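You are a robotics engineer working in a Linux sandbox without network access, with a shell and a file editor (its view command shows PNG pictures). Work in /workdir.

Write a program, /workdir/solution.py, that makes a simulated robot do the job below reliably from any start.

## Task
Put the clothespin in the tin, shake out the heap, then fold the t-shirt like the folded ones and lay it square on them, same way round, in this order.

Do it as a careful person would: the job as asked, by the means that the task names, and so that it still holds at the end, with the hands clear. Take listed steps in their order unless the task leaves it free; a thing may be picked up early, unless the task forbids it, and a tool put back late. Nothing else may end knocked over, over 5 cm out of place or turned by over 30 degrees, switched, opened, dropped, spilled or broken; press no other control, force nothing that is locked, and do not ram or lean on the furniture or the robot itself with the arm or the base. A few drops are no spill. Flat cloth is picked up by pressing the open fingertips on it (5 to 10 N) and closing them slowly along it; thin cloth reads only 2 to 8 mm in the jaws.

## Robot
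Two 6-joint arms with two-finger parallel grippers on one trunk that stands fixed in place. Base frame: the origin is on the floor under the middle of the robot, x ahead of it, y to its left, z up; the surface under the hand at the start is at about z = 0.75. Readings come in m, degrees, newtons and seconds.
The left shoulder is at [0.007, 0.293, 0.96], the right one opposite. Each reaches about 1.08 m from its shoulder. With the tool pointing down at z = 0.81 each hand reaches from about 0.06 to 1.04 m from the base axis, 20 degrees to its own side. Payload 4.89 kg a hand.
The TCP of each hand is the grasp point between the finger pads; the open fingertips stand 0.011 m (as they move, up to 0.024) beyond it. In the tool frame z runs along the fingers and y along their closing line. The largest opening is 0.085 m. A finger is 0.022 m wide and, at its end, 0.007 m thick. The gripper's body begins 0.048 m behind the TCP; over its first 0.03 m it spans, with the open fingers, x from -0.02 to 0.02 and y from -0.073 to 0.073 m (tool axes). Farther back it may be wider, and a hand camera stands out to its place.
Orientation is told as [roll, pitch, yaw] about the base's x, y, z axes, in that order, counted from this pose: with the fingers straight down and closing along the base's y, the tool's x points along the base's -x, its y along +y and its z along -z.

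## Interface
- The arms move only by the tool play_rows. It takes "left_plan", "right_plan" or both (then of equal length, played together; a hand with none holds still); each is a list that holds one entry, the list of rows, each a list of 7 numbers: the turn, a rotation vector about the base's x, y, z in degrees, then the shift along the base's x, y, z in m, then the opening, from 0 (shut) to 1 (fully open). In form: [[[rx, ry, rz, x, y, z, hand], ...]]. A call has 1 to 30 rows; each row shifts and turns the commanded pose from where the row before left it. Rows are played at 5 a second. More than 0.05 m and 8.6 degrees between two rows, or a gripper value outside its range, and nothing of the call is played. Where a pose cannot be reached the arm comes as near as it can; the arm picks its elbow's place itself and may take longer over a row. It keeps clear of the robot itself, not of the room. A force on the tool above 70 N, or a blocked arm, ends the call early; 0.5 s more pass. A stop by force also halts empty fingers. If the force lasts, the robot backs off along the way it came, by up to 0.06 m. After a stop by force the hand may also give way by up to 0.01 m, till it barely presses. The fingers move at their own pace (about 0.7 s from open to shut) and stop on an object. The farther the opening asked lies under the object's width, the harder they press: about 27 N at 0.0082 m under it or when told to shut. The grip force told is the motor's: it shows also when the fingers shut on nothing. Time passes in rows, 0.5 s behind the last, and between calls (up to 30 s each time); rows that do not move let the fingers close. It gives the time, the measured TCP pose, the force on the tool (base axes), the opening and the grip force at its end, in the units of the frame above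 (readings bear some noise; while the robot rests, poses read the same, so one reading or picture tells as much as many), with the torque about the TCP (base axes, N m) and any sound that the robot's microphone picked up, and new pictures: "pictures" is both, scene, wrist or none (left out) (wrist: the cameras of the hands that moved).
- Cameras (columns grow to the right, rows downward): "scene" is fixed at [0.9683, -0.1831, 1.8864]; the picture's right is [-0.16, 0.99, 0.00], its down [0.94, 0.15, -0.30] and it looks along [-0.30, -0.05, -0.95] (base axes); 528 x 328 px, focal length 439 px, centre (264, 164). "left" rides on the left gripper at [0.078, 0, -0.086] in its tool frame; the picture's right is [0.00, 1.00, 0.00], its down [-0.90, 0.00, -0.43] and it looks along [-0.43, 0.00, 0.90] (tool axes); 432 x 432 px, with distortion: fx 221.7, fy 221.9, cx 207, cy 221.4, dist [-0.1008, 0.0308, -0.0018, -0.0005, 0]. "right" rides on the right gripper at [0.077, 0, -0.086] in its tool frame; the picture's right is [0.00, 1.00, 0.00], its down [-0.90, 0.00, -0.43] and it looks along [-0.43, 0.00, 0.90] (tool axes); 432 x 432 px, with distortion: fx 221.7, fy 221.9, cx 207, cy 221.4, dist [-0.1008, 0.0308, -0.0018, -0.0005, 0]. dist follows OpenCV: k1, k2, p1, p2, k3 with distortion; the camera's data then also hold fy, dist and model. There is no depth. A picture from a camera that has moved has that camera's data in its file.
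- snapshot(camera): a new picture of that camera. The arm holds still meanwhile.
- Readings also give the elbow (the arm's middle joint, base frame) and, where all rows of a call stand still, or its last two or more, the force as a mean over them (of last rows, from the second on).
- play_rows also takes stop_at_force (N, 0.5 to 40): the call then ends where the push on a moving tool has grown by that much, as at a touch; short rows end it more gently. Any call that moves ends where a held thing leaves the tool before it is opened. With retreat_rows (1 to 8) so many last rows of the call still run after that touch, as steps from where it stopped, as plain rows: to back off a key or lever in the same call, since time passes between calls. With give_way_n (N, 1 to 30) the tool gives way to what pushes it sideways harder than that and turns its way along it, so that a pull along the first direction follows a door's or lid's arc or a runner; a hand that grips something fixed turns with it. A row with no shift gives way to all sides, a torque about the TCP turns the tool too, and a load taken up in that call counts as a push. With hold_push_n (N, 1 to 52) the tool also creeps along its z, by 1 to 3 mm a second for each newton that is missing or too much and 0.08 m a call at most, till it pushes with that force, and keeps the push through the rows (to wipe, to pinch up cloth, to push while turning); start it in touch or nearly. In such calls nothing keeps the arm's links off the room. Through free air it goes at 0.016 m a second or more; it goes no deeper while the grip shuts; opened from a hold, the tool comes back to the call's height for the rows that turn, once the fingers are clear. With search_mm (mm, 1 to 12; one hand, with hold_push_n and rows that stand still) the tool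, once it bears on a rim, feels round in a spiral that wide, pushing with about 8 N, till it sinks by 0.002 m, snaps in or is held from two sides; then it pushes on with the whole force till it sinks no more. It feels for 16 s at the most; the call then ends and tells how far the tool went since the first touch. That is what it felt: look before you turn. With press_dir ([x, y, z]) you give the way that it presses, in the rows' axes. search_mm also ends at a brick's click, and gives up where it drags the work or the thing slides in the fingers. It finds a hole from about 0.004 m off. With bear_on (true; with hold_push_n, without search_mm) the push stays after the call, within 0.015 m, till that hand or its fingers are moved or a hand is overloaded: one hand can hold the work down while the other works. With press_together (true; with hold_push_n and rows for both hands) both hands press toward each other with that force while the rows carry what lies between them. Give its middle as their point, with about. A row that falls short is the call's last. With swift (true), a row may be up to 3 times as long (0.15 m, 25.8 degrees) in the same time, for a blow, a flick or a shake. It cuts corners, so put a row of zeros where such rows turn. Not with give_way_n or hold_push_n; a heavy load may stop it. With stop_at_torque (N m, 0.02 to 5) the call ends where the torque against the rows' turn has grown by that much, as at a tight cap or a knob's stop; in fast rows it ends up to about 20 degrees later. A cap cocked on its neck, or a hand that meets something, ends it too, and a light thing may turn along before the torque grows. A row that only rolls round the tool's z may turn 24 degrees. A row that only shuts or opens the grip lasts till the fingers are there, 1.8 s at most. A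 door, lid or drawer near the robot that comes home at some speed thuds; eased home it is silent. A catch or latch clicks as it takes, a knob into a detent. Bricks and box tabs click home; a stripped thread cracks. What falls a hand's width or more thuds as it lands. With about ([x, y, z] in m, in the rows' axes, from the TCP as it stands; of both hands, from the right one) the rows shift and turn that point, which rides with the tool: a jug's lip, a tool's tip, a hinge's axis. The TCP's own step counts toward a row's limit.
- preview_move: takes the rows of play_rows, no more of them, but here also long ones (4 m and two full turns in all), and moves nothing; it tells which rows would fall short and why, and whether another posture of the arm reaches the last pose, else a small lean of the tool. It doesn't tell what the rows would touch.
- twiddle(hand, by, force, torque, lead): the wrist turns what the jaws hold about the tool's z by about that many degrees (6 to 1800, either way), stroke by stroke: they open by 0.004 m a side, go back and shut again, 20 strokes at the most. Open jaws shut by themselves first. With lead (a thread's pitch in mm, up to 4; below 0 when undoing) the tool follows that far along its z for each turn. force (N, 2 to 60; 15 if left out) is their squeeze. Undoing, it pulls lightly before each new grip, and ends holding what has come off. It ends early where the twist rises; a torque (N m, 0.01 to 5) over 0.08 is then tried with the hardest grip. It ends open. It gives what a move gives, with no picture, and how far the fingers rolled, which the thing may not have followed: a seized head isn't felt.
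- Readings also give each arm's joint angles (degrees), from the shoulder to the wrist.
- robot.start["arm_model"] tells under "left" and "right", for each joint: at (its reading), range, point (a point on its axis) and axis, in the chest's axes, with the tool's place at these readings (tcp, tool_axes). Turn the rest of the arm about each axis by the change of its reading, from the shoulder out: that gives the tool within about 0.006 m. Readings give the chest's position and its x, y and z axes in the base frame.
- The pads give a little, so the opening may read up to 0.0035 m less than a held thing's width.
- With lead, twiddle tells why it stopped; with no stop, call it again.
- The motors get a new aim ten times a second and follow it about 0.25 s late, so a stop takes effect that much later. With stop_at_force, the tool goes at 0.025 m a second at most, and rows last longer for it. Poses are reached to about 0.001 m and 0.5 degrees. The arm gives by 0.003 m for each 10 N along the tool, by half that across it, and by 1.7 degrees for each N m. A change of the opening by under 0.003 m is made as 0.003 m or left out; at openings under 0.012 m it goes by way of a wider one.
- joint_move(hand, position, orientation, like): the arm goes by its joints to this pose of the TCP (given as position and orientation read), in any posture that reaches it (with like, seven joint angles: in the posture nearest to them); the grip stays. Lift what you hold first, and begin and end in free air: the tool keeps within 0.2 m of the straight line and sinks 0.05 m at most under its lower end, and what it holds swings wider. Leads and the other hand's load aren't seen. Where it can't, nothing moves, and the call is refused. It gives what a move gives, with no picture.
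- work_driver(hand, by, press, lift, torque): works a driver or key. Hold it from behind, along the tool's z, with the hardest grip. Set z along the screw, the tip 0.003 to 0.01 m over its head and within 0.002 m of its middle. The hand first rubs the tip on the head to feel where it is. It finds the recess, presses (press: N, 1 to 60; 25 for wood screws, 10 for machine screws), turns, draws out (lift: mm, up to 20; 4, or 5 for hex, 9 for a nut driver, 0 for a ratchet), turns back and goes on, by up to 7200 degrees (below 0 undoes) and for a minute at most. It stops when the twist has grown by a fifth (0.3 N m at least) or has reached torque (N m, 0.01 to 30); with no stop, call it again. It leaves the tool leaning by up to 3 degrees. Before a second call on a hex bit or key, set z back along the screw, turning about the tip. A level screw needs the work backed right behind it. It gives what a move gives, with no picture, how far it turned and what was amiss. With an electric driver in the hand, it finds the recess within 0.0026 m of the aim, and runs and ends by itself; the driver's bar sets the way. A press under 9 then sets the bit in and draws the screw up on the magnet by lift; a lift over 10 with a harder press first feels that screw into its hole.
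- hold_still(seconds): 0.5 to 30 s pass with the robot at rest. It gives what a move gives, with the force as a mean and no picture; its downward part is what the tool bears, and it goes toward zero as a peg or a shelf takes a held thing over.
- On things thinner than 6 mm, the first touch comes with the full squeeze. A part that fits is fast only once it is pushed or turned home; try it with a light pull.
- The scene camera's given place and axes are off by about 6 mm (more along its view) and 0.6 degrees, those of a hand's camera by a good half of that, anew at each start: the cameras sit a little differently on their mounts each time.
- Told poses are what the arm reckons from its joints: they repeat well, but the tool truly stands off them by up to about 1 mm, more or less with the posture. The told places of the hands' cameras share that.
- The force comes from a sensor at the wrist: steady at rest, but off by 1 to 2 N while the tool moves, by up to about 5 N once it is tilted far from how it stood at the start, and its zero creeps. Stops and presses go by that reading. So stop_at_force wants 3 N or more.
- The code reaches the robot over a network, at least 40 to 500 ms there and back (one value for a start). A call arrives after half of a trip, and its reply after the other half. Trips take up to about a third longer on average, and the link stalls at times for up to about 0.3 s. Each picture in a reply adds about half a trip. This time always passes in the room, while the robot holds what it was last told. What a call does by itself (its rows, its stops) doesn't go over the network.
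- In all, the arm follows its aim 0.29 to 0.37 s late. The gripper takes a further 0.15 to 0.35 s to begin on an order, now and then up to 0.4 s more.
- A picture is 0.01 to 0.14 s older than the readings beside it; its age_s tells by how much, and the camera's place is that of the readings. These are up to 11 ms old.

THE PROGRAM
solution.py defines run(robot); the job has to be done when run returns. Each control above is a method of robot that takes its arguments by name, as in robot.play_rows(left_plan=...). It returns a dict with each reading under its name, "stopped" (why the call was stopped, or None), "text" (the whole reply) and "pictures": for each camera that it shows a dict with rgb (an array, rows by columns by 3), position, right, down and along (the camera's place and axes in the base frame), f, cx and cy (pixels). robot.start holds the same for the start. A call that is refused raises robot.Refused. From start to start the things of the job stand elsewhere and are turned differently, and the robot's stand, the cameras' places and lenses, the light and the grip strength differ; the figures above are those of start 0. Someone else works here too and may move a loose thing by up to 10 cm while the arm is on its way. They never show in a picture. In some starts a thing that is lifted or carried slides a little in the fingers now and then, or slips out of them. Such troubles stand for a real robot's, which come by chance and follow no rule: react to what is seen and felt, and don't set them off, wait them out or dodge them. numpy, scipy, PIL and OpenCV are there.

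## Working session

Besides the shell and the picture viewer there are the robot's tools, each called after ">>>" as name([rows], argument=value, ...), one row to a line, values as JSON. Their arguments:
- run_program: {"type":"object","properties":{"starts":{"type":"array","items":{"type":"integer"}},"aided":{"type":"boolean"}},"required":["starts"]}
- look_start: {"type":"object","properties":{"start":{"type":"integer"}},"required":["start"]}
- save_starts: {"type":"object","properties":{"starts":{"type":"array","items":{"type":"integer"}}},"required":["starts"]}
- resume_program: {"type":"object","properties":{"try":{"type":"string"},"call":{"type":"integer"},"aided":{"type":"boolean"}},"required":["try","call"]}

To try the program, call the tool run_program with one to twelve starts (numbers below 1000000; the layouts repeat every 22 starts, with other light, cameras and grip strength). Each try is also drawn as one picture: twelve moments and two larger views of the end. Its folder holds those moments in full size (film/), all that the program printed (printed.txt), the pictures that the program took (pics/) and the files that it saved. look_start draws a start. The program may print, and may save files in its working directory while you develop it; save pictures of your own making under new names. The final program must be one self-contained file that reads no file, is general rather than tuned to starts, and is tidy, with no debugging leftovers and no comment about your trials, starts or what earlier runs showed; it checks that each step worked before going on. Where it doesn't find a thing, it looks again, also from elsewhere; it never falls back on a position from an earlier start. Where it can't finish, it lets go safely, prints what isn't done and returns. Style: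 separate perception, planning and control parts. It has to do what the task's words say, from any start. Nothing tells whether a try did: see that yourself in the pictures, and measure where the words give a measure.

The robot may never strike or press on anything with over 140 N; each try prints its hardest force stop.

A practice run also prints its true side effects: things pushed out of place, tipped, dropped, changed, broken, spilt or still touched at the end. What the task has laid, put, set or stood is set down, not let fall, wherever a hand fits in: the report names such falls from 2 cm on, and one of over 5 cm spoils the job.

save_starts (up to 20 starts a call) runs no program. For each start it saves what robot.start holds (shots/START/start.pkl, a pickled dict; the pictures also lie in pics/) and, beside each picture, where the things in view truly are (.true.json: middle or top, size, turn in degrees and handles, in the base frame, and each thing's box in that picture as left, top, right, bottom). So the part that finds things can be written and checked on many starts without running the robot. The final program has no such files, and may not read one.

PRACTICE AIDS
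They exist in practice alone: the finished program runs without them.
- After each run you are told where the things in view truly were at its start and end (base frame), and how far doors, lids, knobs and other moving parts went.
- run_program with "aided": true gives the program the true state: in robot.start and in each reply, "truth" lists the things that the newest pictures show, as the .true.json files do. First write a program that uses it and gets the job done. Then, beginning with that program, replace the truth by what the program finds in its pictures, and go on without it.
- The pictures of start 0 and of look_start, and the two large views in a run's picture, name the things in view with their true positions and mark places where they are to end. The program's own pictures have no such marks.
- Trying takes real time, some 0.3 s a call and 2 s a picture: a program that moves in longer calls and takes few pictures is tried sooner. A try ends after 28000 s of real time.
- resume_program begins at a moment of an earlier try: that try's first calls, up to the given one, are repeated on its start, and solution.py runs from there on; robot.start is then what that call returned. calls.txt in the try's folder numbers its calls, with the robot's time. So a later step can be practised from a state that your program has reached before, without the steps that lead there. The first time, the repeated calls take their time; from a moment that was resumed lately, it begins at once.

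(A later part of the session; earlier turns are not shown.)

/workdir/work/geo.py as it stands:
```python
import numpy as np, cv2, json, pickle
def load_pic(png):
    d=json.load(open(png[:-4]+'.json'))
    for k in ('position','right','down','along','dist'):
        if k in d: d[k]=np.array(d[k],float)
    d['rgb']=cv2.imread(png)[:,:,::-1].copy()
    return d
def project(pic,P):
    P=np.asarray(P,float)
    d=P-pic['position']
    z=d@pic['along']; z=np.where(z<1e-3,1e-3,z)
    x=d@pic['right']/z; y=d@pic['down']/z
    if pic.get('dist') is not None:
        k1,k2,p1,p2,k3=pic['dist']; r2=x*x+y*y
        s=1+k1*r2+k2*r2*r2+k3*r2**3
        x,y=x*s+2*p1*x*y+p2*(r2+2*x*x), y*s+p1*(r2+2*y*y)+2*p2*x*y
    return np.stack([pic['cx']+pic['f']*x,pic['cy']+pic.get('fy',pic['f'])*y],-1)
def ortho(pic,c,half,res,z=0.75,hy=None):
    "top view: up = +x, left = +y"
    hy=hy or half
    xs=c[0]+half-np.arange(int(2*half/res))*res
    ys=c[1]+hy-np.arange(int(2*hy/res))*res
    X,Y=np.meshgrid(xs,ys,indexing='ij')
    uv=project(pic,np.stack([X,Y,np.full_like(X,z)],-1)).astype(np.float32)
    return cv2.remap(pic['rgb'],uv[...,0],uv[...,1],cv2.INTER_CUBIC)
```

>>> run_program(starts=[333,334,339,350,344,330,341,340,342,337,355,356])

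```text
start 333: the program ran to its end; ended at 294 s after 201 calls; force stops 0; side effects: none; picture: runs/068_start333/film.png
truly, at the start (base frame, m): clothespin middle [0.339, -0.027, 0.758], turned -178.0 degrees; peg tin top [0.568, -0.342, 0.754], turned -79.0 degrees; blue t-shirt middle [0.319, 0.332, 0.782], its own corners (two of the hem, then the upper outer ends) [[0.346, 0.257, 0.751], [0.318, 0.325, 0.751], [0.4, 0.407, 0.751], [0.261, 0.258, 0.751]], the middle of its top edge [0.317, 0.419, 0.755], 21% lying open; sponge middle [0.52, 0.45, 0.766]; pencil middle [0.6, 0.36, 0.754], turned -2.0 degrees; paper offcut middle [0.651, 0.433, 0.75], its own corners [[0.631, 0.44, 0.75], [0.647, 0.403, 0.75], [0.65, 0.402, 0.75], [0.67, 0.458, 0.75]], 100% lying open; rose stem middle [0.63, 0.305, 0.752], turned 2.0 degrees; rose stem middle [0.63, 0.27, 0.752], turned 0.0 degrees; paper square middle [0.72, 0.16, 0.751], its own corners [[0.667, 0.206, 0.75], [0.674, 0.107, 0.751], [0.773, 0.113, 0.75], [0.766, 0.213, 0.751]], 100% lying open; paper calyx middle [0.86, -0.04, 0.766], its own corners [[0.838, -0.019, 0.75], [0.834, -0.054, 0.75], [0.865, -0.07, 0.75], [0.873, -0.013, 0.75]], 100% lying open
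truly, at the end (base frame, m): clothespin middle [0.569, -0.346, 0.762], turned 102.0 degrees; peg tin top [0.568, -0.342, 0.754], turned -79.0 degrees; blue t-shirt middle [0.343, -0.378, 0.806], its own corners (two of the hem, then the upper outer ends) [[0.395, -0.332, 0.799], [0.418, -0.394, 0.805], [0.374, -0.356, 0.805], [0.343, -0.328, 0.81]], the middle of its top edge [0.464, -0.366, 0.793], 29% lying open; sponge middle [0.52, 0.45, 0.766]; tin middle [0.568, -0.342, 0.767], turned -79.0 degrees; pencil middle [0.6, 0.36, 0.754], turned -2.0 degrees; folded t-shirt middle [0.351, -0.367, 0.781], turned -79.0 degrees; rose stem middle [0.63, 0.305, 0.752], turned 2.0 degrees; folded t-shirt middle [0.353, -0.36, 0.76], turned -81.0 degrees; rose stem middle [0.63, 0.27, 0.752], turned 0.0 degrees; narrow three-petal cone middle [0.729, -0.386, 0.777], its own corners [[0.703, -0.357, 0.752], [0.717, -0.424, 0.752], [0.754, -0.414, 0.752], [0.759, -0.359, 0.751]], 67% lying open; wide three-petal cone middle [0.732, -0.304, 0.768], its own corners [[0.697, -0.27, 0.766], [0.704, -0.343, 0.759], [0.723, -0.343, 0.78], [0.758, -0.298, 0.753]], 49% lying open; paper offcut middle [0.757, 0.412, 0.75], its own corners [[0.727, 0.401, 0.75], [0.729, 0.398, 0.75], [0.77, 0.396, 0.75], [0.773, 0.439, 0.75]], 100% lying open; wide two-petal cone middle [0.796, -0.436, 0.761], its own corners [[0.766, -0.428, 0.773], [0.786, -0.463, 0.751], [0.797, -0.47, 0.765], [0.814, -0.421, 0.754]], 47% lying open; paper offcut middle [0.808, 0.366, 0.75], its own corners [[0.783, 0.384, 0.75], [0.817, 0.335, 0.75], [0.82, 0.337, 0.75], [0.825, 0.378, 0.75]], 100% lying open; paper square middle [0.713, 0.158, 0.751], its own corners [[0.664, 0.21, 0.75], [0.661, 0.11, 0.751], [0.761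, 0.107, 0.75], [0.764, 0.207, 0.751]], 100% lying open
truly, parts that move: hot glue stick slides from 0 (shut) to 70 (open) mm: 0 at the start, 0 to 0 on the way, 0 at the end; glue gun trigger slides from 0 (shut) to 12 (open) mm: -0 at the start, -0 to -0 on the way, -0 at the end; glue gun switch slides from 0 (shut) to 9 (open) mm: 0 at the start, 0 to 0 on the way, 0 at the end

start 334: the program ran to its end; ended at 319 s after 197 calls; force stops 0; side effects: none; picture: runs/068_start334/film.png
truly, at the start (base frame, m): clothespin middle [0.363, 0.117, 0.758], turned 118.0 degrees; peg tin top [0.554, -0.137, 0.754], turned -88.0 degrees; blue t-shirt middle [0.297, 0.602, 0.782], its own corners (two of the hem, then the upper outer ends) [[0.306, 0.524, 0.751], [0.293, 0.595, 0.751], [0.392, 0.657, 0.751], [0.223, 0.543, 0.751]], the middle of its top edge [0.315, 0.687, 0.755], 21% lying open; tin middle [0.554, -0.137, 0.767], turned -88.0 degrees; wide three-petal cone middle [0.732, -0.104, 0.768], its own corners [[0.697, -0.07, 0.766], [0.705, -0.143, 0.759], [0.723, -0.143, 0.78], [0.758, -0.098, 0.753]], 49% lying open; sponge middle [0.52, 0.65, 0.766]; pencil middle [0.6, 0.56, 0.754], turned -2.0 degrees; flattened three-petal cone middle [0.809, -0.014, 0.762], its own corners [[0.801, 0.007, 0.751], [0.774, -0.042, 0.75], [0.86, -0.058, 0.755], [0.805, 0.008, 0.753]], 62% lying open; narrow three-petal cone middle [0.729, -0.186, 0.777], its own corners [[0.703, -0.157, 0.752], [0.717, -0.224, 0.752], [0.754, -0.214, 0.752], [0.76, -0.159, 0.751]], 67% lying open; rose stem middle [0.63, 0.505, 0.752], turned 2.0 degrees; rose stem middle [0.63, 0.47, 0.752], turned 0.0 degrees; paper offcut middle [0.651, 0.633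, 0.75], its own corners [[0.631, 0.64, 0.75], [0.647, 0.603, 0.75], [0.65, 0.602, 0.75], [0.67, 0.658, 0.75]], 100% lying open; folded t-shirt middle [0.349, -0.218, 0.781], turned -94.0 degrees; paper calyx middle [0.86, 0.16, 0.766], its own corners [[0.838, 0.181, 0.75], [0.834, 0.146, 0.75], [0.865, 0.13, 0.75], [0.873, 0.187, 0.75]], 100% lying open; folded t-shirt middle [0.347, -0.231, 0.76], turned -97.0 degrees; wide two-petal cone middle [0.796, -0.236, 0.761], its own corners [[0.766, -0.228, 0.773], [0.786, -0.263, 0.751], [0.797, -0.27, 0.765], [0.814, -0.221, 0.754]], 47% lying open
truly, at the end (base frame, m): clothespin middle [0.551, -0.142, 0.762], turned 90.0 degrees; peg tin top [0.554, -0.137, 0.754], turned -88.0 degrees; blue t-shirt middle [0.317, -0.208, 0.804], its own corners (two of the hem, then the upper outer ends) [[0.392, -0.191, 0.802], [0.375, -0.269, 0.798], [0.365, -0.231, 0.801], [0.299, -0.179, 0.808]], the middle of its top edge [0.448, -0.199, 0.793], 33% lying open; glue nozzle middle [0.78, -0.545, 0.919], turned to 120.0 degrees (shut 0.0, open 120.0); rose stem middle [0.63, 0.47, 0.752], turned 0.0 degrees; glue bottle collar middle [0.78, -0.545, 0.9], turned -128.0 degrees; rose stem middle [0.63, 0.505, 0.752], turned 2.0 degrees; pencil middle [0.6, 0.56, 0.754], turned -2.0 degrees; paper square middle [0.715, 0.358, 0.751], its own corners [[0.663, 0.406, 0.75], [0.666, 0.306, 0.751], [0.766, 0.309, 0.75], [0.763, 0.409, 0.751]], 100% lying open; folded t-shirt middle [0.336, -0.207, 0.781], turned -94.0 degrees; sponge middle [0.52, 0.65, 0.766]; glue bottle middle [0.78, -0.545, 0.827], turned -128.0 degrees; tin middle [0.554, -0.137, 0.767], turned -88.0 degrees; folded t-shirt middle [0.335, -0.215, 0.76], turned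 -96.0 degrees; paper offcut middle [0.651, 0.633, 0.75], its own corners [[0.631, 0.64, 0.75], [0.647, 0.603, 0.75], [0.65, 0.602, 0.75], [0.67, 0.658, 0.75]], 100% lying open; narrow three-petal cone middle [0.729, -0.186, 0.777], its own corners [[0.703, -0.157, 0.752], [0.717, -0.224, 0.752], [0.754, -0.214, 0.752], [0.76, -0.159, 0.751]], 67% lying open
truly, parts that move: glue nozzle turns from 0 (shut) to 120 (open) degrees: 120 at the start, 120 to 120 on the way, 120 at the end

start 339: the program ran to its end; ended at 233 s after 166 calls; force stops 0; side effects: none; picture: runs/068_start339/film.png
truly, at the start (base frame, m): clothespin middle [0.488, 0.305, 0.758], turned 102.0 degrees; peg tin top [0.711, 0.053, 0.754], turned -91.0 degrees; blue t-shirt middle [0.479, 0.763, 0.782], its own corners (two of the hem, then the upper outer ends) [[0.478, 0.683, 0.751], [0.475, 0.756, 0.751], [0.581, 0.805, 0.751], [0.399, 0.713, 0.751]], the middle of its top edge [0.507, 0.845, 0.755], 20% lying open; folded t-shirt middle [0.506, -0.065, 0.781], turned -85.0 degrees; folded t-shirt middle [0.508, -0.071, 0.76], turned -87.0 degrees; tin middle [0.711, 0.053, 0.767], turned -91.0 degrees
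truly, at the end (base frame, m): clothespin middle [0.71, 0.051, 0.762], turned 90.0 degrees; peg tin top [0.711, 0.053, 0.754], turned -91.0 degrees; blue t-shirt middle [0.506, -0.058, 0.804], its own corners (two of the hem, then the upper outer ends) [[0.569, 0.01, 0.802], [0.563, -0.107, 0.801], [0.535, -0.112, 0.807], [0.574, -0.023, 0.798]], the middle of its top edge [0.626, -0.069, 0.78], 33% lying open; folded t-shirt middle [0.506, -0.065, 0.781], turned -85.0 degrees; folded t-shirt middle [0.508, -0.071, 0.76], turned -87.0 degrees

start 350: the program ran to its end; ended at 287 s after 179 calls; force stops 0; side effects: none; picture: runs/068_start350/film.png
truly, at the start (base frame, m): clothespin middle [0.441, 0.399, 0.758], turned -19.0 degrees; peg tin top [0.664, 0.12, 0.754], turned -93.0 degrees; blue t-shirt middle [0.402, 0.773, 0.782], its own corners (two of the hem, then the upper outer ends) [[0.413, 0.695, 0.751], [0.399, 0.766, 0.751], [0.495, 0.831, 0.751], [0.33, 0.712, 0.751]], the middle of its top edge [0.417, 0.859, 0.755], 21% lying open; folded t-shirt middle [0.447, 0.009, 0.781], turned -83.0 degrees; folded t-shirt middle [0.449, 0.004, 0.76], turned -86.0 degrees; tin middle [0.664, 0.12, 0.767], turned -93.0 degrees; narrow three-petal cone middle [0.829, 0.014, 0.777], its own corners [[0.803, 0.043, 0.752], [0.817, -0.024, 0.752], [0.854, -0.014, 0.752], [0.86, 0.041, 0.751]], 67% lying open; wide three-petal cone middle [0.832, 0.096, 0.768], its own corners [[0.797, 0.13, 0.766], [0.805, 0.057, 0.759], [0.823, 0.057, 0.78], [0.858, 0.102, 0.753]], 49% lying open; wide two-petal cone middle [0.896, -0.036, 0.761], its own corners [[0.866, -0.029, 0.773], [0.886, -0.063, 0.751], [0.897, -0.07, 0.765], [0.914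, -0.021, 0.754]], 47% lying open
truly, at the end (base frame, m): clothespin middle [0.66, 0.117, 0.762], turned -93.0 degrees; peg tin top [0.664, 0.12, 0.754], turned -93.0 degrees; blue t-shirt middle [0.441, 0.014, 0.803], its own corners (two of the hem, then the upper outer ends) [[0.47, 0.143, 0.752], [0.477, -0.035, 0.813], [0.473, -0.012, 0.797], [0.529, 0.123, 0.751]], the middle of its top edge [0.541, 0.016, 0.794], 33% lying open; glue nozzle middle [0.88, -0.345, 0.919], turned to 120.0 degrees (shut 0.0, open 120.0); glue bottle collar middle [0.88, -0.345, 0.9], turned -128.0 degrees; tin middle [0.664, 0.12, 0.767], turned -93.0 degrees; glue bottle middle [0.88, -0.345, 0.827], turned -128.0 degrees
truly, parts that move: glue nozzle turns from 0 (shut) to 120 (open) degrees: 120 at the start, 120 to 120 on the way, 120 at the end

start 344: the program ran to its end; ended at 272 s after 172 calls; force stops 0; side effects: none; picture: runs/068_start344/film.png
truly, at the start (base frame, m): clothespin middle [0.43, -0.148, 0.758], turned -93.0 degrees; peg tin top [0.658, -0.435, 0.754], turned -87.0 degrees; blue t-shirt middle [0.399, 0.307, 0.782], its own corners (two of the hem, then the upper outer ends) [[0.41, 0.229, 0.751], [0.396, 0.3, 0.751], [0.494, 0.364, 0.751], [0.327, 0.247, 0.751]], the middle of its top edge [0.416, 0.393, 0.755], 21% lying open; sponge middle [0.62, 0.35, 0.766]; pencil middle [0.7, 0.26, 0.754], turned -2.0 degrees; rose stem middle [0.73, 0.205, 0.752], turned 2.0 degrees; rose stem middle [0.73, 0.17, 0.752], turned 0.0 degrees; paper offcut middle [0.751, 0.333, 0.75], its own corners [[0.731, 0.341, 0.75], [0.747, 0.303, 0.75], [0.75, 0.302, 0.75], [0.77, 0.358, 0.75]], 100% lying open; paper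 offcut middle [0.856, 0.312, 0.75], its own corners [[0.827, 0.301, 0.75], [0.829, 0.298, 0.75], [0.87, 0.296, 0.75], [0.873, 0.339, 0.75]], 100% lying open; folded t-shirt middle [0.454, -0.475, 0.781], turned -87.0 degrees; tin middle [0.658, -0.435, 0.767], turned -87.0 degrees; paper square middle [0.82, 0.06, 0.751], its own corners [[0.767, 0.106, 0.75], [0.774, 0.007, 0.751], [0.873, 0.014, 0.75], [0.866, 0.113, 0.751]], 100% lying open; paper offcut middle [0.908, 0.266, 0.75], its own corners [[0.883, 0.285, 0.75], [0.917, 0.235, 0.75], [0.92, 0.237, 0.75], [0.925, 0.278, 0.75]], 100% lying open; folded t-shirt middle [0.455, -0.482, 0.76], turned -90.0 degrees
truly, at the end (base frame, m): clothespin middle [0.658, -0.433, 0.762], turned -87.0 degrees; peg tin top [0.658, -0.435, 0.754], turned -87.0 degrees; blue t-shirt middle [0.438, -0.465, 0.805], its own corners (two of the hem, then the upper outer ends) [[0.505, -0.422, 0.799], [0.489, -0.486, 0.8], [0.448, -0.524, 0.8], [0.505, -0.455, 0.793]], the middle of its top edge [0.564, -0.467, 0.793], 31% lying open; folded t-shirt middle [0.45, -0.462, 0.781], turned -87.0 degrees; sponge middle [0.62, 0.35, 0.766]; folded t-shirt middle [0.454, -0.462, 0.76], turned -88.0 degrees; tin middle [0.658, -0.435, 0.767], turned -87.0 degrees; pencil middle [0.7, 0.26, 0.754], turned -2.0 degrees; wide three-petal cone middle [0.832, -0.403, 0.768], its own corners [[0.797, -0.37, 0.766], [0.805, -0.443, 0.759], [0.823, -0.443, 0.78], [0.858, -0.397, 0.753]], 49% lying open; rose stem middle [0.73, 0.205, 0.752], turned 2.0 degrees; narrow three-petal cone middle [0.829, -0.486, 0.777], its own corners [[0.803, -0.457, 0.752], [0.817, -0.524, 0.752], [0.854, -0.514, 0.752], [0.86, -0.459, 0.751]], 67% lying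 open; rose stem middle [0.73, 0.17, 0.752], turned 0.0 degrees
truly, parts that move: hot glue stick slides from 0 (shut) to 70 (open) mm: 0 at the start, 0 to 0 on the way, 0 at the end; glue gun trigger slides from 0 (shut) to 12 (open) mm: -0 at the start, -0 to -0 on the way, -0 at the end; glue gun switch slides from 0 (shut) to 9 (open) mm: 0 at the start, 0 to 0 on the way, 0 at the end

start 330: the program ran to its end; ended at 279 s after 166 calls; force stops 0; side effects: none; picture: runs/068_start330/film.png
truly, at the start (base frame, m): clothespin middle [0.696, -0.313, 0.758], turned -82.0 degrees; peg tin top [0.913, -0.587, 0.754], turned -97.0 degrees; blue t-shirt middle [0.653, 0.151, 0.782], its own corners (two of the hem, then the upper outer ends) [[0.658, 0.072, 0.751], [0.649, 0.144, 0.751], [0.751, 0.201, 0.751], [0.576, 0.095, 0.751]], the middle of its top edge [0.675, 0.235, 0.755], 20% lying open; folded t-shirt middle [0.696, -0.597, 0.781], turned -87.0 degrees; folded t-shirt middle [0.696, -0.604, 0.76], turned -90.0 degrees
truly, at the end (base frame, m): clothespin middle [0.91, -0.589, 0.762], turned -96.0 degrees; peg tin top [0.913, -0.587, 0.754], turned -97.0 degrees; blue t-shirt middle [0.68, -0.589, 0.804], its own corners (two of the hem, then the upper outer ends) [[0.727, -0.524, 0.805], [0.736, -0.624, 0.801], [0.722, -0.643, 0.806], [0.693, -0.564, 0.796]], the middle of its top edge [0.81, -0.579, 0.785], 32% lying open; folded t-shirt middle [0.689, -0.581, 0.781], turned -87.0 degrees; folded t-shirt middle [0.693, -0.581, 0.76], turned -88.0 degrees

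start 341: the program ran to its end; ended at 349 s after 270 calls; force stops 0; side effects: none; picture: runs/068_start341/film.png
truly, at the start (base frame, m): clothespin middle [0.766, -0.137, 0.758], turned -111.0 degrees; peg tin top [0.962, -0.431, 0.754], turned -93.0 degrees; blue t-shirt middle [0.713, 0.233, 0.782], its own corners (two of the hem, then the upper outer ends) [[0.738, 0.157, 0.751], [0.711, 0.225, 0.751], [0.796, 0.305, 0.751], [0.653, 0.16, 0.751]], the middle of its top edge [0.714, 0.319, 0.755], 21% lying open
truly, at the end (base frame, m): clothespin middle [0.957, -0.429, 0.762], turned -93.0 degrees; blue t-shirt middle [0.86, -0.121, 0.758], its own corners (two of the hem, then the upper outer ends) [[0.645, -0.189, 0.762], [0.633, -0.117, 0.77], [0.94, -0.089, 0.771], [0.941, -0.138, 0.761]], the middle of its top edge [1.053, -0.085, 0.752], 53% lying open; paper square middle [1.12, 0.06, 0.751], its own corners [[1.067, 0.106, 0.75], [1.074, 0.007, 0.751], [1.173, 0.014, 0.75], [1.166, 0.113, 0.751]], 100% lying open; rose stem middle [1.03, 0.17, 0.752], turned 0.0 degrees; rose stem middle [1.03, 0.205, 0.752], turned 2.0 degrees; flattened three-petal cone middle [1.209, -0.314, 0.762], its own corners [[1.201, -0.292, 0.751], [1.174, -0.342, 0.75], [1.26, -0.358, 0.755], [1.205, -0.292, 0.753]], 62% lying open; wide three-petal cone middle [1.132, -0.403, 0.768], its own corners [[1.097, -0.37, 0.766], [1.105, -0.443, 0.759], [1.123, -0.443, 0.78], [1.158, -0.397, 0.753]], 49% lying open; paper calyx middle [1.26, -0.14, 0.766], its own corners [[1.238, -0.119, 0.75], [1.234, -0.154, 0.75], [1.265, -0.169, 0.75], [1.273, -0.113, 0.75]], 100% lying open; paper square middle [1.245, 0.06, 0.75], its own corners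 [[1.192, 0.106, 0.75], [1.199, 0.007, 0.75], [1.298, 0.014, 0.75], [1.291, 0.113, 0.75]], 100% lying open; glue dish middle [1.26, -0.055, 0.768], turned -90.0 degrees; tin middle [0.962, -0.431, 0.767], turned -93.0 degrees; narrow three-petal cone middle [1.129, -0.486, 0.777], its own corners [[1.103, -0.457, 0.752], [1.117, -0.524, 0.752], [1.154, -0.514, 0.752], [1.16, -0.459, 0.751]], 67% lying open; medium paper leaf middle [1.381, -0.14, 0.752], its own corners [[1.372, -0.103, 0.752], [1.364, -0.148, 0.764], [1.393, -0.168, 0.75], [1.402, -0.133, 0.75]], 100% lying open; bud vase middle [1.39, 0.0, 0.82], turned -90.0 degrees; sponge middle [0.92, 0.35, 0.766]; wide two-petal cone middle [1.196, -0.536, 0.761], its own corners [[1.166, -0.528, 0.773], [1.186, -0.563, 0.751], [1.197, -0.57, 0.765], [1.214, -0.521, 0.754]], 47% lying open

start 340: the program ran to its end; ended at 315 s after 166 calls; force stops 0; side effects: none; picture: runs/068_start340/film.png
truly, at the start (base frame, m): clothespin middle [0.725, -0.177, 0.758], turned 77.0 degrees; peg tin top [0.908, -0.502, 0.754], turned -90.0 degrees; blue t-shirt middle [0.669, 0.162, 0.782], its own corners (two of the hem, then the upper outer ends) [[0.691, 0.085, 0.751], [0.667, 0.154, 0.751], [0.755, 0.231, 0.751], [0.606, 0.092, 0.751]], the middle of its top edge [0.674, 0.248, 0.755], 21% lying open; folded t-shirt middle [0.691, -0.535, 0.781], turned -89.0 degrees; folded t-shirt middle [0.69, -0.544, 0.76], turned -92.0 degrees; tin middle [0.908, -0.502, 0.767], turned -90.0 degrees; sponge middle [0.87, 0.3, 0.766]
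truly, at the end (base frame, m): clothespin middle [0.905, -0.506, 0.762], turned 90.0 degrees; peg tin top [0.908, -0.502, 0.754], turned -90.0 degrees; blue t-shirt middle [0.675, -0.53, 0.807], its own corners (two of the hem, then the upper outer ends) [[0.729, -0.499, 0.8], [0.731, -0.561, 0.796], [0.721, -0.63, 0.794], [0.695, -0.498, 0.803]], the middle of its top edge [0.781, -0.55, 0.793], 30% lying open; folded t-shirt middle [0.685, -0.525, 0.781], turned -91.0 degrees; folded t-shirt middle [0.685, -0.527, 0.76], turned -91.0 degrees

start 342: the program ran to its end; ended at 337 s after 183 calls; force stops 0; side effects: none; picture: runs/068_start342/film.png
truly, at the start (base frame, m): clothespin middle [0.508, -0.189, 0.758], turned 140.0 degrees; peg tin top [0.711, -0.501, 0.754], turned -93.0 degrees; blue t-shirt middle [0.457, 0.254, 0.782], its own corners (two of the hem, then the upper outer ends) [[0.448, 0.176, 0.751], [0.453, 0.248, 0.751], [0.563, 0.286, 0.751], [0.372, 0.214, 0.751]], the middle of its top edge [0.494, 0.333, 0.755], 21% lying open; sponge middle [0.67, 0.3, 0.766]; pencil middle [0.75, 0.21, 0.754], turned -2.0 degrees; rose stem middle [0.78, 0.155, 0.752], turned 2.0 degrees; rose stem middle [0.78, 0.12, 0.752], turned 0.0 degrees; tin middle [0.711, -0.501, 0.767], turned -93.0 degrees; paper offcut middle [0.801, 0.283, 0.75], its own corners [[0.781, 0.29, 0.75], [0.797, 0.253, 0.75], [0.8, 0.252, 0.75], [0.82, 0.308, 0.75]], 100% lying open; folded t-shirt middle [0.506, -0.544, 0.781], turned -87.0 degrees; folded t-shirt middle [0.507, -0.551, 0.76], turned -89.0 degrees; wide three-petal cone middle [0.882, -0.454, 0.768], its own corners [[0.847, -0.42, 0.766], [0.854, -0.493, 0.759], [0.873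, -0.493, 0.78], [0.907, -0.448, 0.753]], 49% lying open
truly, at the end (base frame, m): clothespin middle [0.713, -0.505, 0.762], turned 87.0 degrees; peg tin top [0.711, -0.501, 0.754], turned -93.0 degrees; blue t-shirt middle [0.493, -0.533, 0.805], its own corners (two of the hem, then the upper outer ends) [[0.568, -0.485, 0.799], [0.563, -0.559, 0.799], [0.526, -0.555, 0.8], [0.506, -0.494, 0.802]], the middle of its top edge [0.613, -0.535, 0.792], 30% lying open; folded t-shirt middle [0.498, -0.531, 0.781], turned -87.0 degrees; folded t-shirt middle [0.501, -0.532, 0.76], turned -88.0 degrees; sponge middle [0.67, 0.3, 0.766]; tin middle [0.711, -0.501, 0.767], turned -93.0 degrees; pencil middle [0.75, 0.21, 0.754], turned -2.0 degrees; paper offcut middle [0.801, 0.283, 0.75], its own corners [[0.781, 0.29, 0.75], [0.797, 0.253, 0.75], [0.8, 0.252, 0.75], [0.82, 0.308, 0.75]], 100% lying open

start 337: the program ran to its end; ended at 212 s after 152 calls; force stops 0; side effects: none; picture: runs/068_start337/film.png
truly, at the start (base frame, m): clothespin middle [0.558, -0.155, 0.758], turned -164.0 degrees; peg tin top [0.765, -0.46, 0.754], turned -96.0 degrees; blue t-shirt middle [0.519, 0.247, 0.782], its own corners (two of the hem, then the upper outer ends) [[0.545, 0.172, 0.751], [0.518, 0.24, 0.751], [0.601, 0.321, 0.751], [0.46, 0.174, 0.751]], the middle of its top edge [0.519, 0.334, 0.755], 21% lying open; folded t-shirt middle [0.561, -0.477, 0.781], turned -86.0 degrees; folded t-shirt middle [0.563, -0.484, 0.76], turned -89.0 degrees; sponge middle [0.72, 0.35, 0.766]; pencil middle [0.8, 0.26, 0.754], turned -2.0 degrees; rose stem middle [0.83, 0.205, 0.752], turned 2.0 degrees; rose stem middle [0.83, 0.17, 0.752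], turned 0.0 degrees; tin middle [0.765, -0.46, 0.767], turned -96.0 degrees; paper offcut middle [0.851, 0.333, 0.75], its own corners [[0.831, 0.341, 0.75], [0.847, 0.303, 0.75], [0.85, 0.302, 0.75], [0.87, 0.358, 0.75]], 100% lying open
truly, at the end (base frame, m): clothespin middle [0.762, -0.46, 0.762], turned -96.0 degrees; peg tin top [0.765, -0.46, 0.754], turned -96.0 degrees; blue t-shirt middle [0.557, -0.48, 0.807], its own corners (two of the hem, then the upper outer ends) [[0.618, -0.441, 0.799], [0.615, -0.513, 0.797], [0.59, -0.541, 0.808], [0.591, -0.454, 0.814]], the middle of its top edge [0.673, -0.478, 0.793], 30% lying open; folded t-shirt middle [0.563, -0.484, 0.76], turned -89.0 degrees; sponge middle [0.72, 0.35, 0.766]; tin middle [0.765, -0.46, 0.767], turned -96.0 degrees; pencil middle [0.8, 0.26, 0.754], turned -2.0 degrees
truly, parts that move: glue gun trigger slides from 0 (shut) to 12 (open) mm: -0 at the start, -0 to -0 on the way, -0 at the end

start 355: the program ran to its end; ended at 307 s after 226 calls; force stops 0; side effects: none; picture: runs/068_start355/film.png
truly, at the start (base frame, m): clothespin middle [0.339, -0.027, 0.758], turned -178.0 degrees; peg tin top [0.568, -0.342, 0.754], turned -79.0 degrees; blue t-shirt middle [0.319, 0.332, 0.782], its own corners (two of the hem, then the upper outer ends) [[0.346, 0.257, 0.751], [0.318, 0.325, 0.751], [0.4, 0.407, 0.751], [0.261, 0.258, 0.751]], the middle of its top edge [0.317, 0.419, 0.755], 21% lying open; paper offcut middle [0.651, 0.433, 0.75], its own corners [[0.631, 0.44, 0.75], [0.647, 0.403, 0.75], [0.65, 0.402, 0.75], [0.67, 0.458, 0.75]], 100% lying open; pencil middle [0.6, 0.36, 0.754], turned -2.0 degrees; sponge middle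 [0.52, 0.45, 0.766]; rose stem middle [0.63, 0.305, 0.752], turned 2.0 degrees; paper offcut middle [0.757, 0.412, 0.75], its own corners [[0.727, 0.401, 0.75], [0.729, 0.398, 0.75], [0.77, 0.396, 0.75], [0.773, 0.439, 0.75]], 100% lying open; glue gun switch middle [0.92, 0.45, 0.903], slid to 0.0 (shut 0.0, open 0.009); rose stem middle [0.63, 0.27, 0.752], turned 0.0 degrees; paper offcut middle [0.808, 0.366, 0.75], its own corners [[0.783, 0.384, 0.75], [0.817, 0.335, 0.75], [0.82, 0.337, 0.75], [0.825, 0.378, 0.75]], 100% lying open; hot glue stick middle [0.92, 0.504, 0.878], slid to 0.0 (shut 0.0, open 0.07); glue gun trigger middle [0.92, 0.408, 0.836], slid to -0.0 (shut 0.0, open 0.012); glue gun middle [0.92, 0.395, 0.825], turned -90.0 degrees; paper square middle [0.72, 0.16, 0.751], its own corners [[0.667, 0.206, 0.75], [0.674, 0.107, 0.751], [0.773, 0.113, 0.75], [0.766, 0.213, 0.751]], 100% lying open; tin middle [0.568, -0.342, 0.767], turned -79.0 degrees
truly, at the end (base frame, m): clothespin middle [0.568, -0.34, 0.762], turned 101.0 degrees; peg tin top [0.568, -0.342, 0.754], turned -79.0 degrees; blue t-shirt middle [0.345, -0.368, 0.805], its own corners (two of the hem, then the upper outer ends) [[0.41, -0.341, 0.797], [0.404, -0.401, 0.796], [0.374, -0.417, 0.808], [0.381, -0.334, 0.802]], the middle of its top edge [0.471, -0.359, 0.791], 31% lying open; sponge middle [0.52, 0.45, 0.766]; tin middle [0.568, -0.342, 0.767], turned -79.0 degrees; pencil middle [0.6, 0.36, 0.754], turned -2.0 degrees; folded t-shirt middle [0.352, -0.362, 0.781], turned -79.0 degrees; paper offcut middle [0.651, 0.433, 0.75], its own corners [[0.631, 0.44, 0.75], [0.647, 0.403, 0.75], [0.65, 0.402, 0.75], [0.67, 0.458, 0.75]], 100% lying open; rose stem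 middle [0.63, 0.305, 0.752], turned 2.0 degrees; folded t-shirt middle [0.354, -0.353, 0.76], turned -80.0 degrees; rose stem middle [0.63, 0.27, 0.752], turned 0.0 degrees; narrow three-petal cone middle [0.729, -0.386, 0.777], its own corners [[0.703, -0.357, 0.752], [0.717, -0.424, 0.752], [0.754, -0.414, 0.752], [0.759, -0.359, 0.751]], 67% lying open; wide three-petal cone middle [0.732, -0.304, 0.768], its own corners [[0.697, -0.27, 0.766], [0.704, -0.343, 0.759], [0.723, -0.343, 0.78], [0.758, -0.298, 0.753]], 49% lying open; paper offcut middle [0.757, 0.412, 0.75], its own corners [[0.727, 0.401, 0.75], [0.729, 0.398, 0.75], [0.77, 0.396, 0.75], [0.773, 0.439, 0.75]], 100% lying open; wide two-petal cone middle [0.796, -0.436, 0.761], its own corners [[0.766, -0.428, 0.773], [0.786, -0.463, 0.751], [0.797, -0.47, 0.765], [0.814, -0.421, 0.754]], 47% lying open; paper offcut middle [0.808, 0.366, 0.75], its own corners [[0.783, 0.384, 0.75], [0.817, 0.335, 0.75], [0.82, 0.337, 0.75], [0.825, 0.378, 0.75]], 100% lying open
truly, parts that move: glue gun switch slides from 0 (shut) to 9 (open) mm: 0 at the start, 0 to 0 on the way, 0 at the end; hot glue stick slides from 0 (shut) to 70 (open) mm: 0 at the start, 0 to 0 on the way, 0 at the end; glue gun trigger slides from 0 (shut) to 12 (open) mm: -0 at the start, -0 to -0 on the way, -0 at the end; glue nozzle turns from 0 (shut) to 120 (open) degrees: 120 at the start, 120 to 120 on the way, 120 at the end

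start 356: the program ran to its end; ended at 286 s after 160 calls; force stops 0; side effects: none; picture: runs/068_start356/film.png
truly, at the start (base frame, m): clothespin middle [0.363, 0.117, 0.758], turned 118.0 degrees; peg tin top [0.554, -0.137, 0.754], turned -88.0 degrees; blue t-shirt middle [0.297, 0.602, 0.782], its own corners (two of the hem, then the upper outer ends) [[0.306, 0.524, 0.751], [0.293, 0.595, 0.751], [0.392, 0.657, 0.751], [0.223, 0.543, 0.751]], the middle of its top edge [0.315, 0.687, 0.755], 21% lying open; tin middle [0.554, -0.137, 0.767], turned -88.0 degrees; wide three-petal cone middle [0.732, -0.104, 0.768], its own corners [[0.697, -0.07, 0.766], [0.705, -0.143, 0.759], [0.723, -0.143, 0.78], [0.758, -0.098, 0.753]], 49% lying open; sponge middle [0.52, 0.65, 0.766]; flattened three-petal cone middle [0.809, -0.014, 0.762], its own corners [[0.801, 0.007, 0.751], [0.774, -0.042, 0.75], [0.86, -0.058, 0.755], [0.805, 0.008, 0.753]], 62% lying open; narrow three-petal cone middle [0.729, -0.186, 0.777], its own corners [[0.703, -0.157, 0.752], [0.717, -0.224, 0.752], [0.754, -0.214, 0.752], [0.76, -0.159, 0.751]], 67% lying open; pencil middle [0.6, 0.56, 0.754], turned -2.0 degrees; rose stem middle [0.63, 0.505, 0.752], turned 2.0 degrees; rose stem middle [0.63, 0.47, 0.752], turned 0.0 degrees; folded t-shirt middle [0.349, -0.218, 0.781], turned -94.0 degrees; paper calyx middle [0.86, 0.16, 0.766], its own corners [[0.838, 0.181, 0.75], [0.834, 0.146, 0.75], [0.865, 0.13, 0.75], [0.873, 0.187, 0.75]], 100% lying open; folded t-shirt middle [0.347, -0.231, 0.76], turned -97.0 degrees; paper offcut middle [0.651, 0.633, 0.75], its own corners [[0.631, 0.64, 0.75], [0.647, 0.603, 0.75], [0.65, 0.602, 0.75], [0.67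, 0.658, 0.75]], 100% lying open; wide two-petal cone middle [0.796, -0.236, 0.761], its own corners [[0.766, -0.228, 0.773], [0.786, -0.263, 0.751], [0.797, -0.27, 0.765], [0.814, -0.221, 0.754]], 47% lying open
truly, at the end (base frame, m): clothespin middle [0.555, -0.138, 0.762], turned 90.0 degrees; peg tin top [0.554, -0.137, 0.754], turned -88.0 degrees; blue t-shirt middle [0.341, -0.218, 0.806], its own corners (two of the hem, then the upper outer ends) [[0.416, -0.189, 0.794], [0.407, -0.267, 0.801], [0.411, -0.227, 0.796], [0.343, -0.224, 0.8]], the middle of its top edge [0.465, -0.204, 0.792], 30% lying open; glue nozzle middle [0.78, -0.545, 0.919], turned to 120.0 degrees (shut 0.0, open 120.0); rose stem middle [0.63, 0.47, 0.752], turned 0.0 degrees; glue bottle collar middle [0.78, -0.545, 0.9], turned -128.0 degrees; rose stem middle [0.63, 0.505, 0.752], turned 2.0 degrees; pencil middle [0.6, 0.56, 0.754], turned -2.0 degrees; paper square middle [0.72, 0.36, 0.751], its own corners [[0.667, 0.406, 0.75], [0.674, 0.307, 0.751], [0.773, 0.313, 0.75], [0.766, 0.413, 0.751]], 100% lying open; folded t-shirt middle [0.349, -0.218, 0.781], turned -95.0 degrees; glue bottle middle [0.78, -0.545, 0.827], turned -128.0 degrees; sponge middle [0.52, 0.65, 0.766]; folded t-shirt middle [0.347, -0.231, 0.76], turned -97.0 degrees; tin middle [0.554, -0.137, 0.767], turned -88.0 degrees; narrow three-petal cone middle [0.729, -0.186, 0.777], its own corners [[0.703, -0.157, 0.752], [0.717, -0.224, 0.752], [0.754, -0.214, 0.752], [0.76, -0.159, 0.751]], 67% lying open; paper bud middle [0.82, -0.369, 0.754], its own corners [[0.804, -0.358, 0.755], [0.802, -0.372, 0.755], [0.835, -0.375, 0.752], [0.836, -0.371, 0.752]], 100% lying open
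truly, parts that move: glue nozzle turns from 0 (shut) to 120 (open) degrees: 120 at the start, 120 to 120 on the way, 120 at the end
```

```bash
cd /workdir; python3 work/judge.py 068; grep -h "trouble\|Not done\|CAPPED" runs/068_*/log.txt | sort | uniq -c
```

```text
068_start330 166 calls | 0.236 x 0.191 fill 0.973 out 0.010 turn -3.9 misfit 0.013 pile 0.232 x 0.194 | 0.235 x 0.191 fill 0.993 out 0.010 turn -8.1  
068_start333 201 calls | 0.223 x 0.184 fill 0.965 out 0.004 turn -2.5 misfit 0.017 pile 0.227 x 0.191 | 0.224 x 0.183 fill 0.969 out 0.003 turn -7.1  
068_start334 197 calls | 0.231 x 0.206 fill 0.966 out 0.004 turn -0.1 misfit 0.010 pile 0.229 x 0.191 | 0.232 x 0.206 fill 0.970 out 0.004 turn -7.4  
068_start337 152 calls | 0.223 x 0.190 fill 0.987 out 0.006 turn 1.1 misfit 0.009 pile 0.229 x 0.191  
068_start339 166 calls | 0.225 x 0.203 fill 0.949 out 0.004 turn 1.0 misfit 0.013 pile 0.228 x 0.191  
068_start340 166 calls | 0.226 x 0.184 fill 0.989 out 0.005 turn -1.7 misfit 0.009 pile 0.228 x 0.191 | 0.227 x 0.183 fill 0.993 out 0.007 turn -7.3  
068_start341 270 calls  
068_start342 183 calls | 0.215 x 0.187 fill 0.975 out 0.005 turn -1.6 misfit 0.012 pile 0.224 x 0.188 | 0.216 x 0.186 fill 0.981 out 0.005 turn -7.1  
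068_start344 172 calls | 0.231 x 0.187 fill 0.970 out 0.008 turn 5.7 misfit 0.016 pile 0.228 x 0.190 | 0.231 x 0.186 fill 0.968 out 0.006 turn -0.4  
068_start350 179 calls | 0.242 x 0.199 fill 0.923 out 0.007 turn 1.8 misfit 0.011 pile 0.231 x 0.194  
068_start355 226 calls | 0.226 x 0.186 fill 0.995 out 0.007 turn -1.4 misfit 0.009 pile 0.230 x 0.193 | 0.225 x 0.186 fill 0.997 out 0.007 turn -5.2  
068_start356 160 calls | 0.220 x 0.192 fill 0.983 out 0.007 turn -0.4 misfit 0.009 pile 0.228 x 0.189  
      1   * CAPPED
      4   * trouble: the hands cannot get there
      1   * trouble: the load slipped or the hands were held up
```

View /workdir/work/o.png

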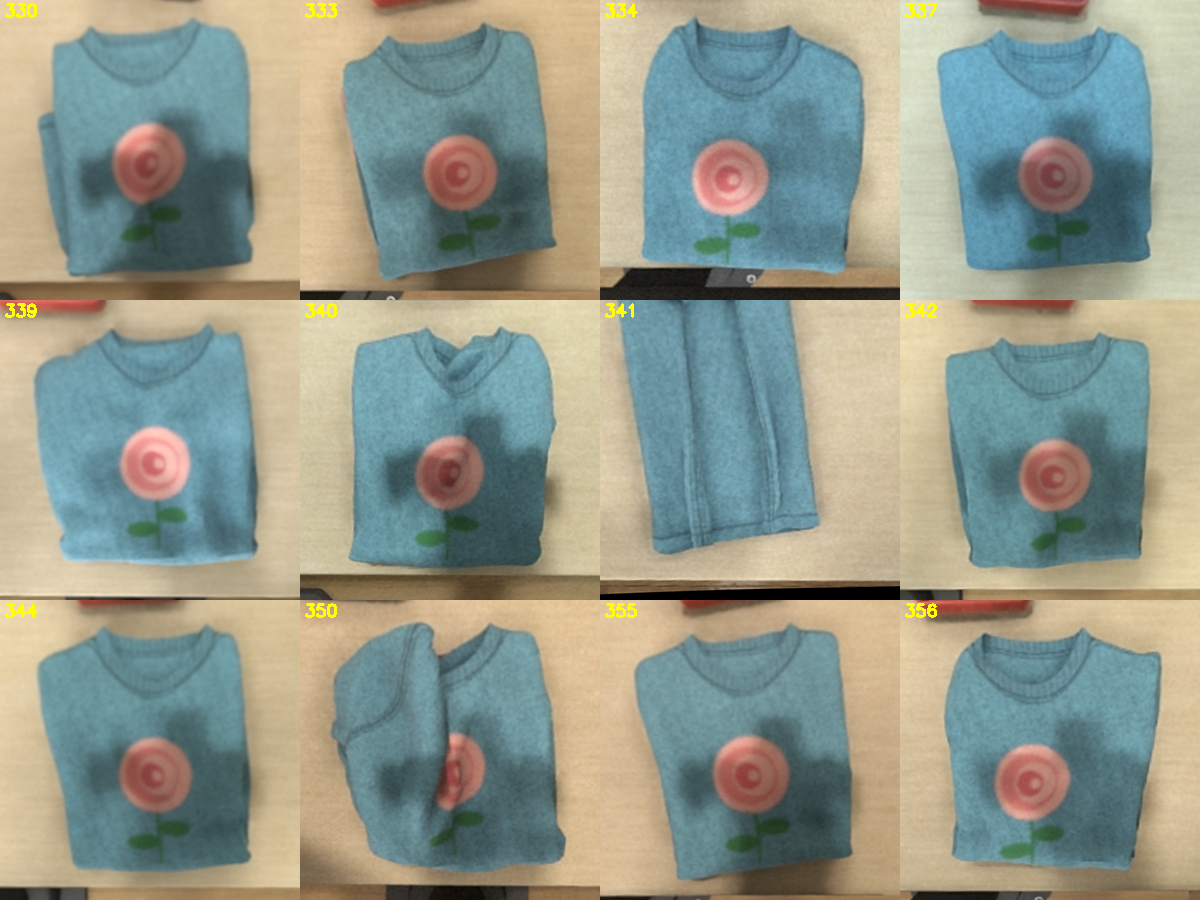

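```bash
cd /workdir; grep -n "strip" runs/068_start341/log.txt | head -2; awk '/\* strip/{f=1} f' runs/068_start341/log.txt | grep -v "      T" | cut -c1-300 | head -50
```

```text
292:  * strip Box(centre=array([ 0.842, -0.126]), angle=np.float64(7.932754993403582), length=np.float64(0.42538187990518467), width=np.float64(0.18262501317295057)) 0.9885644954131457
  * strip Box(centre=array([ 0.842, -0.126]), angle=np.float64(7.932754993403582), length=np.float64(0.42538187990518467), width=np.float64(0.18262501317295057)) 0.9885644954131457
#268 preview w1.9 every row is in reach
#269 preview w0.6 every row is in reach
#270 348.9 w3 n9 travel<pinch<move_cloth L [1.015, -0.008, 0.854] [0, -42, -37] F[-1.1, 0.6, 1.2] o0.0440 R [1.034, -0.194, 0.855] [0, 35, -128] F[1.2, -0.5, -0.3] o0.0440 
  * CAPPED
END Sat Dec 26 06:12:56 2026 wall 965
```

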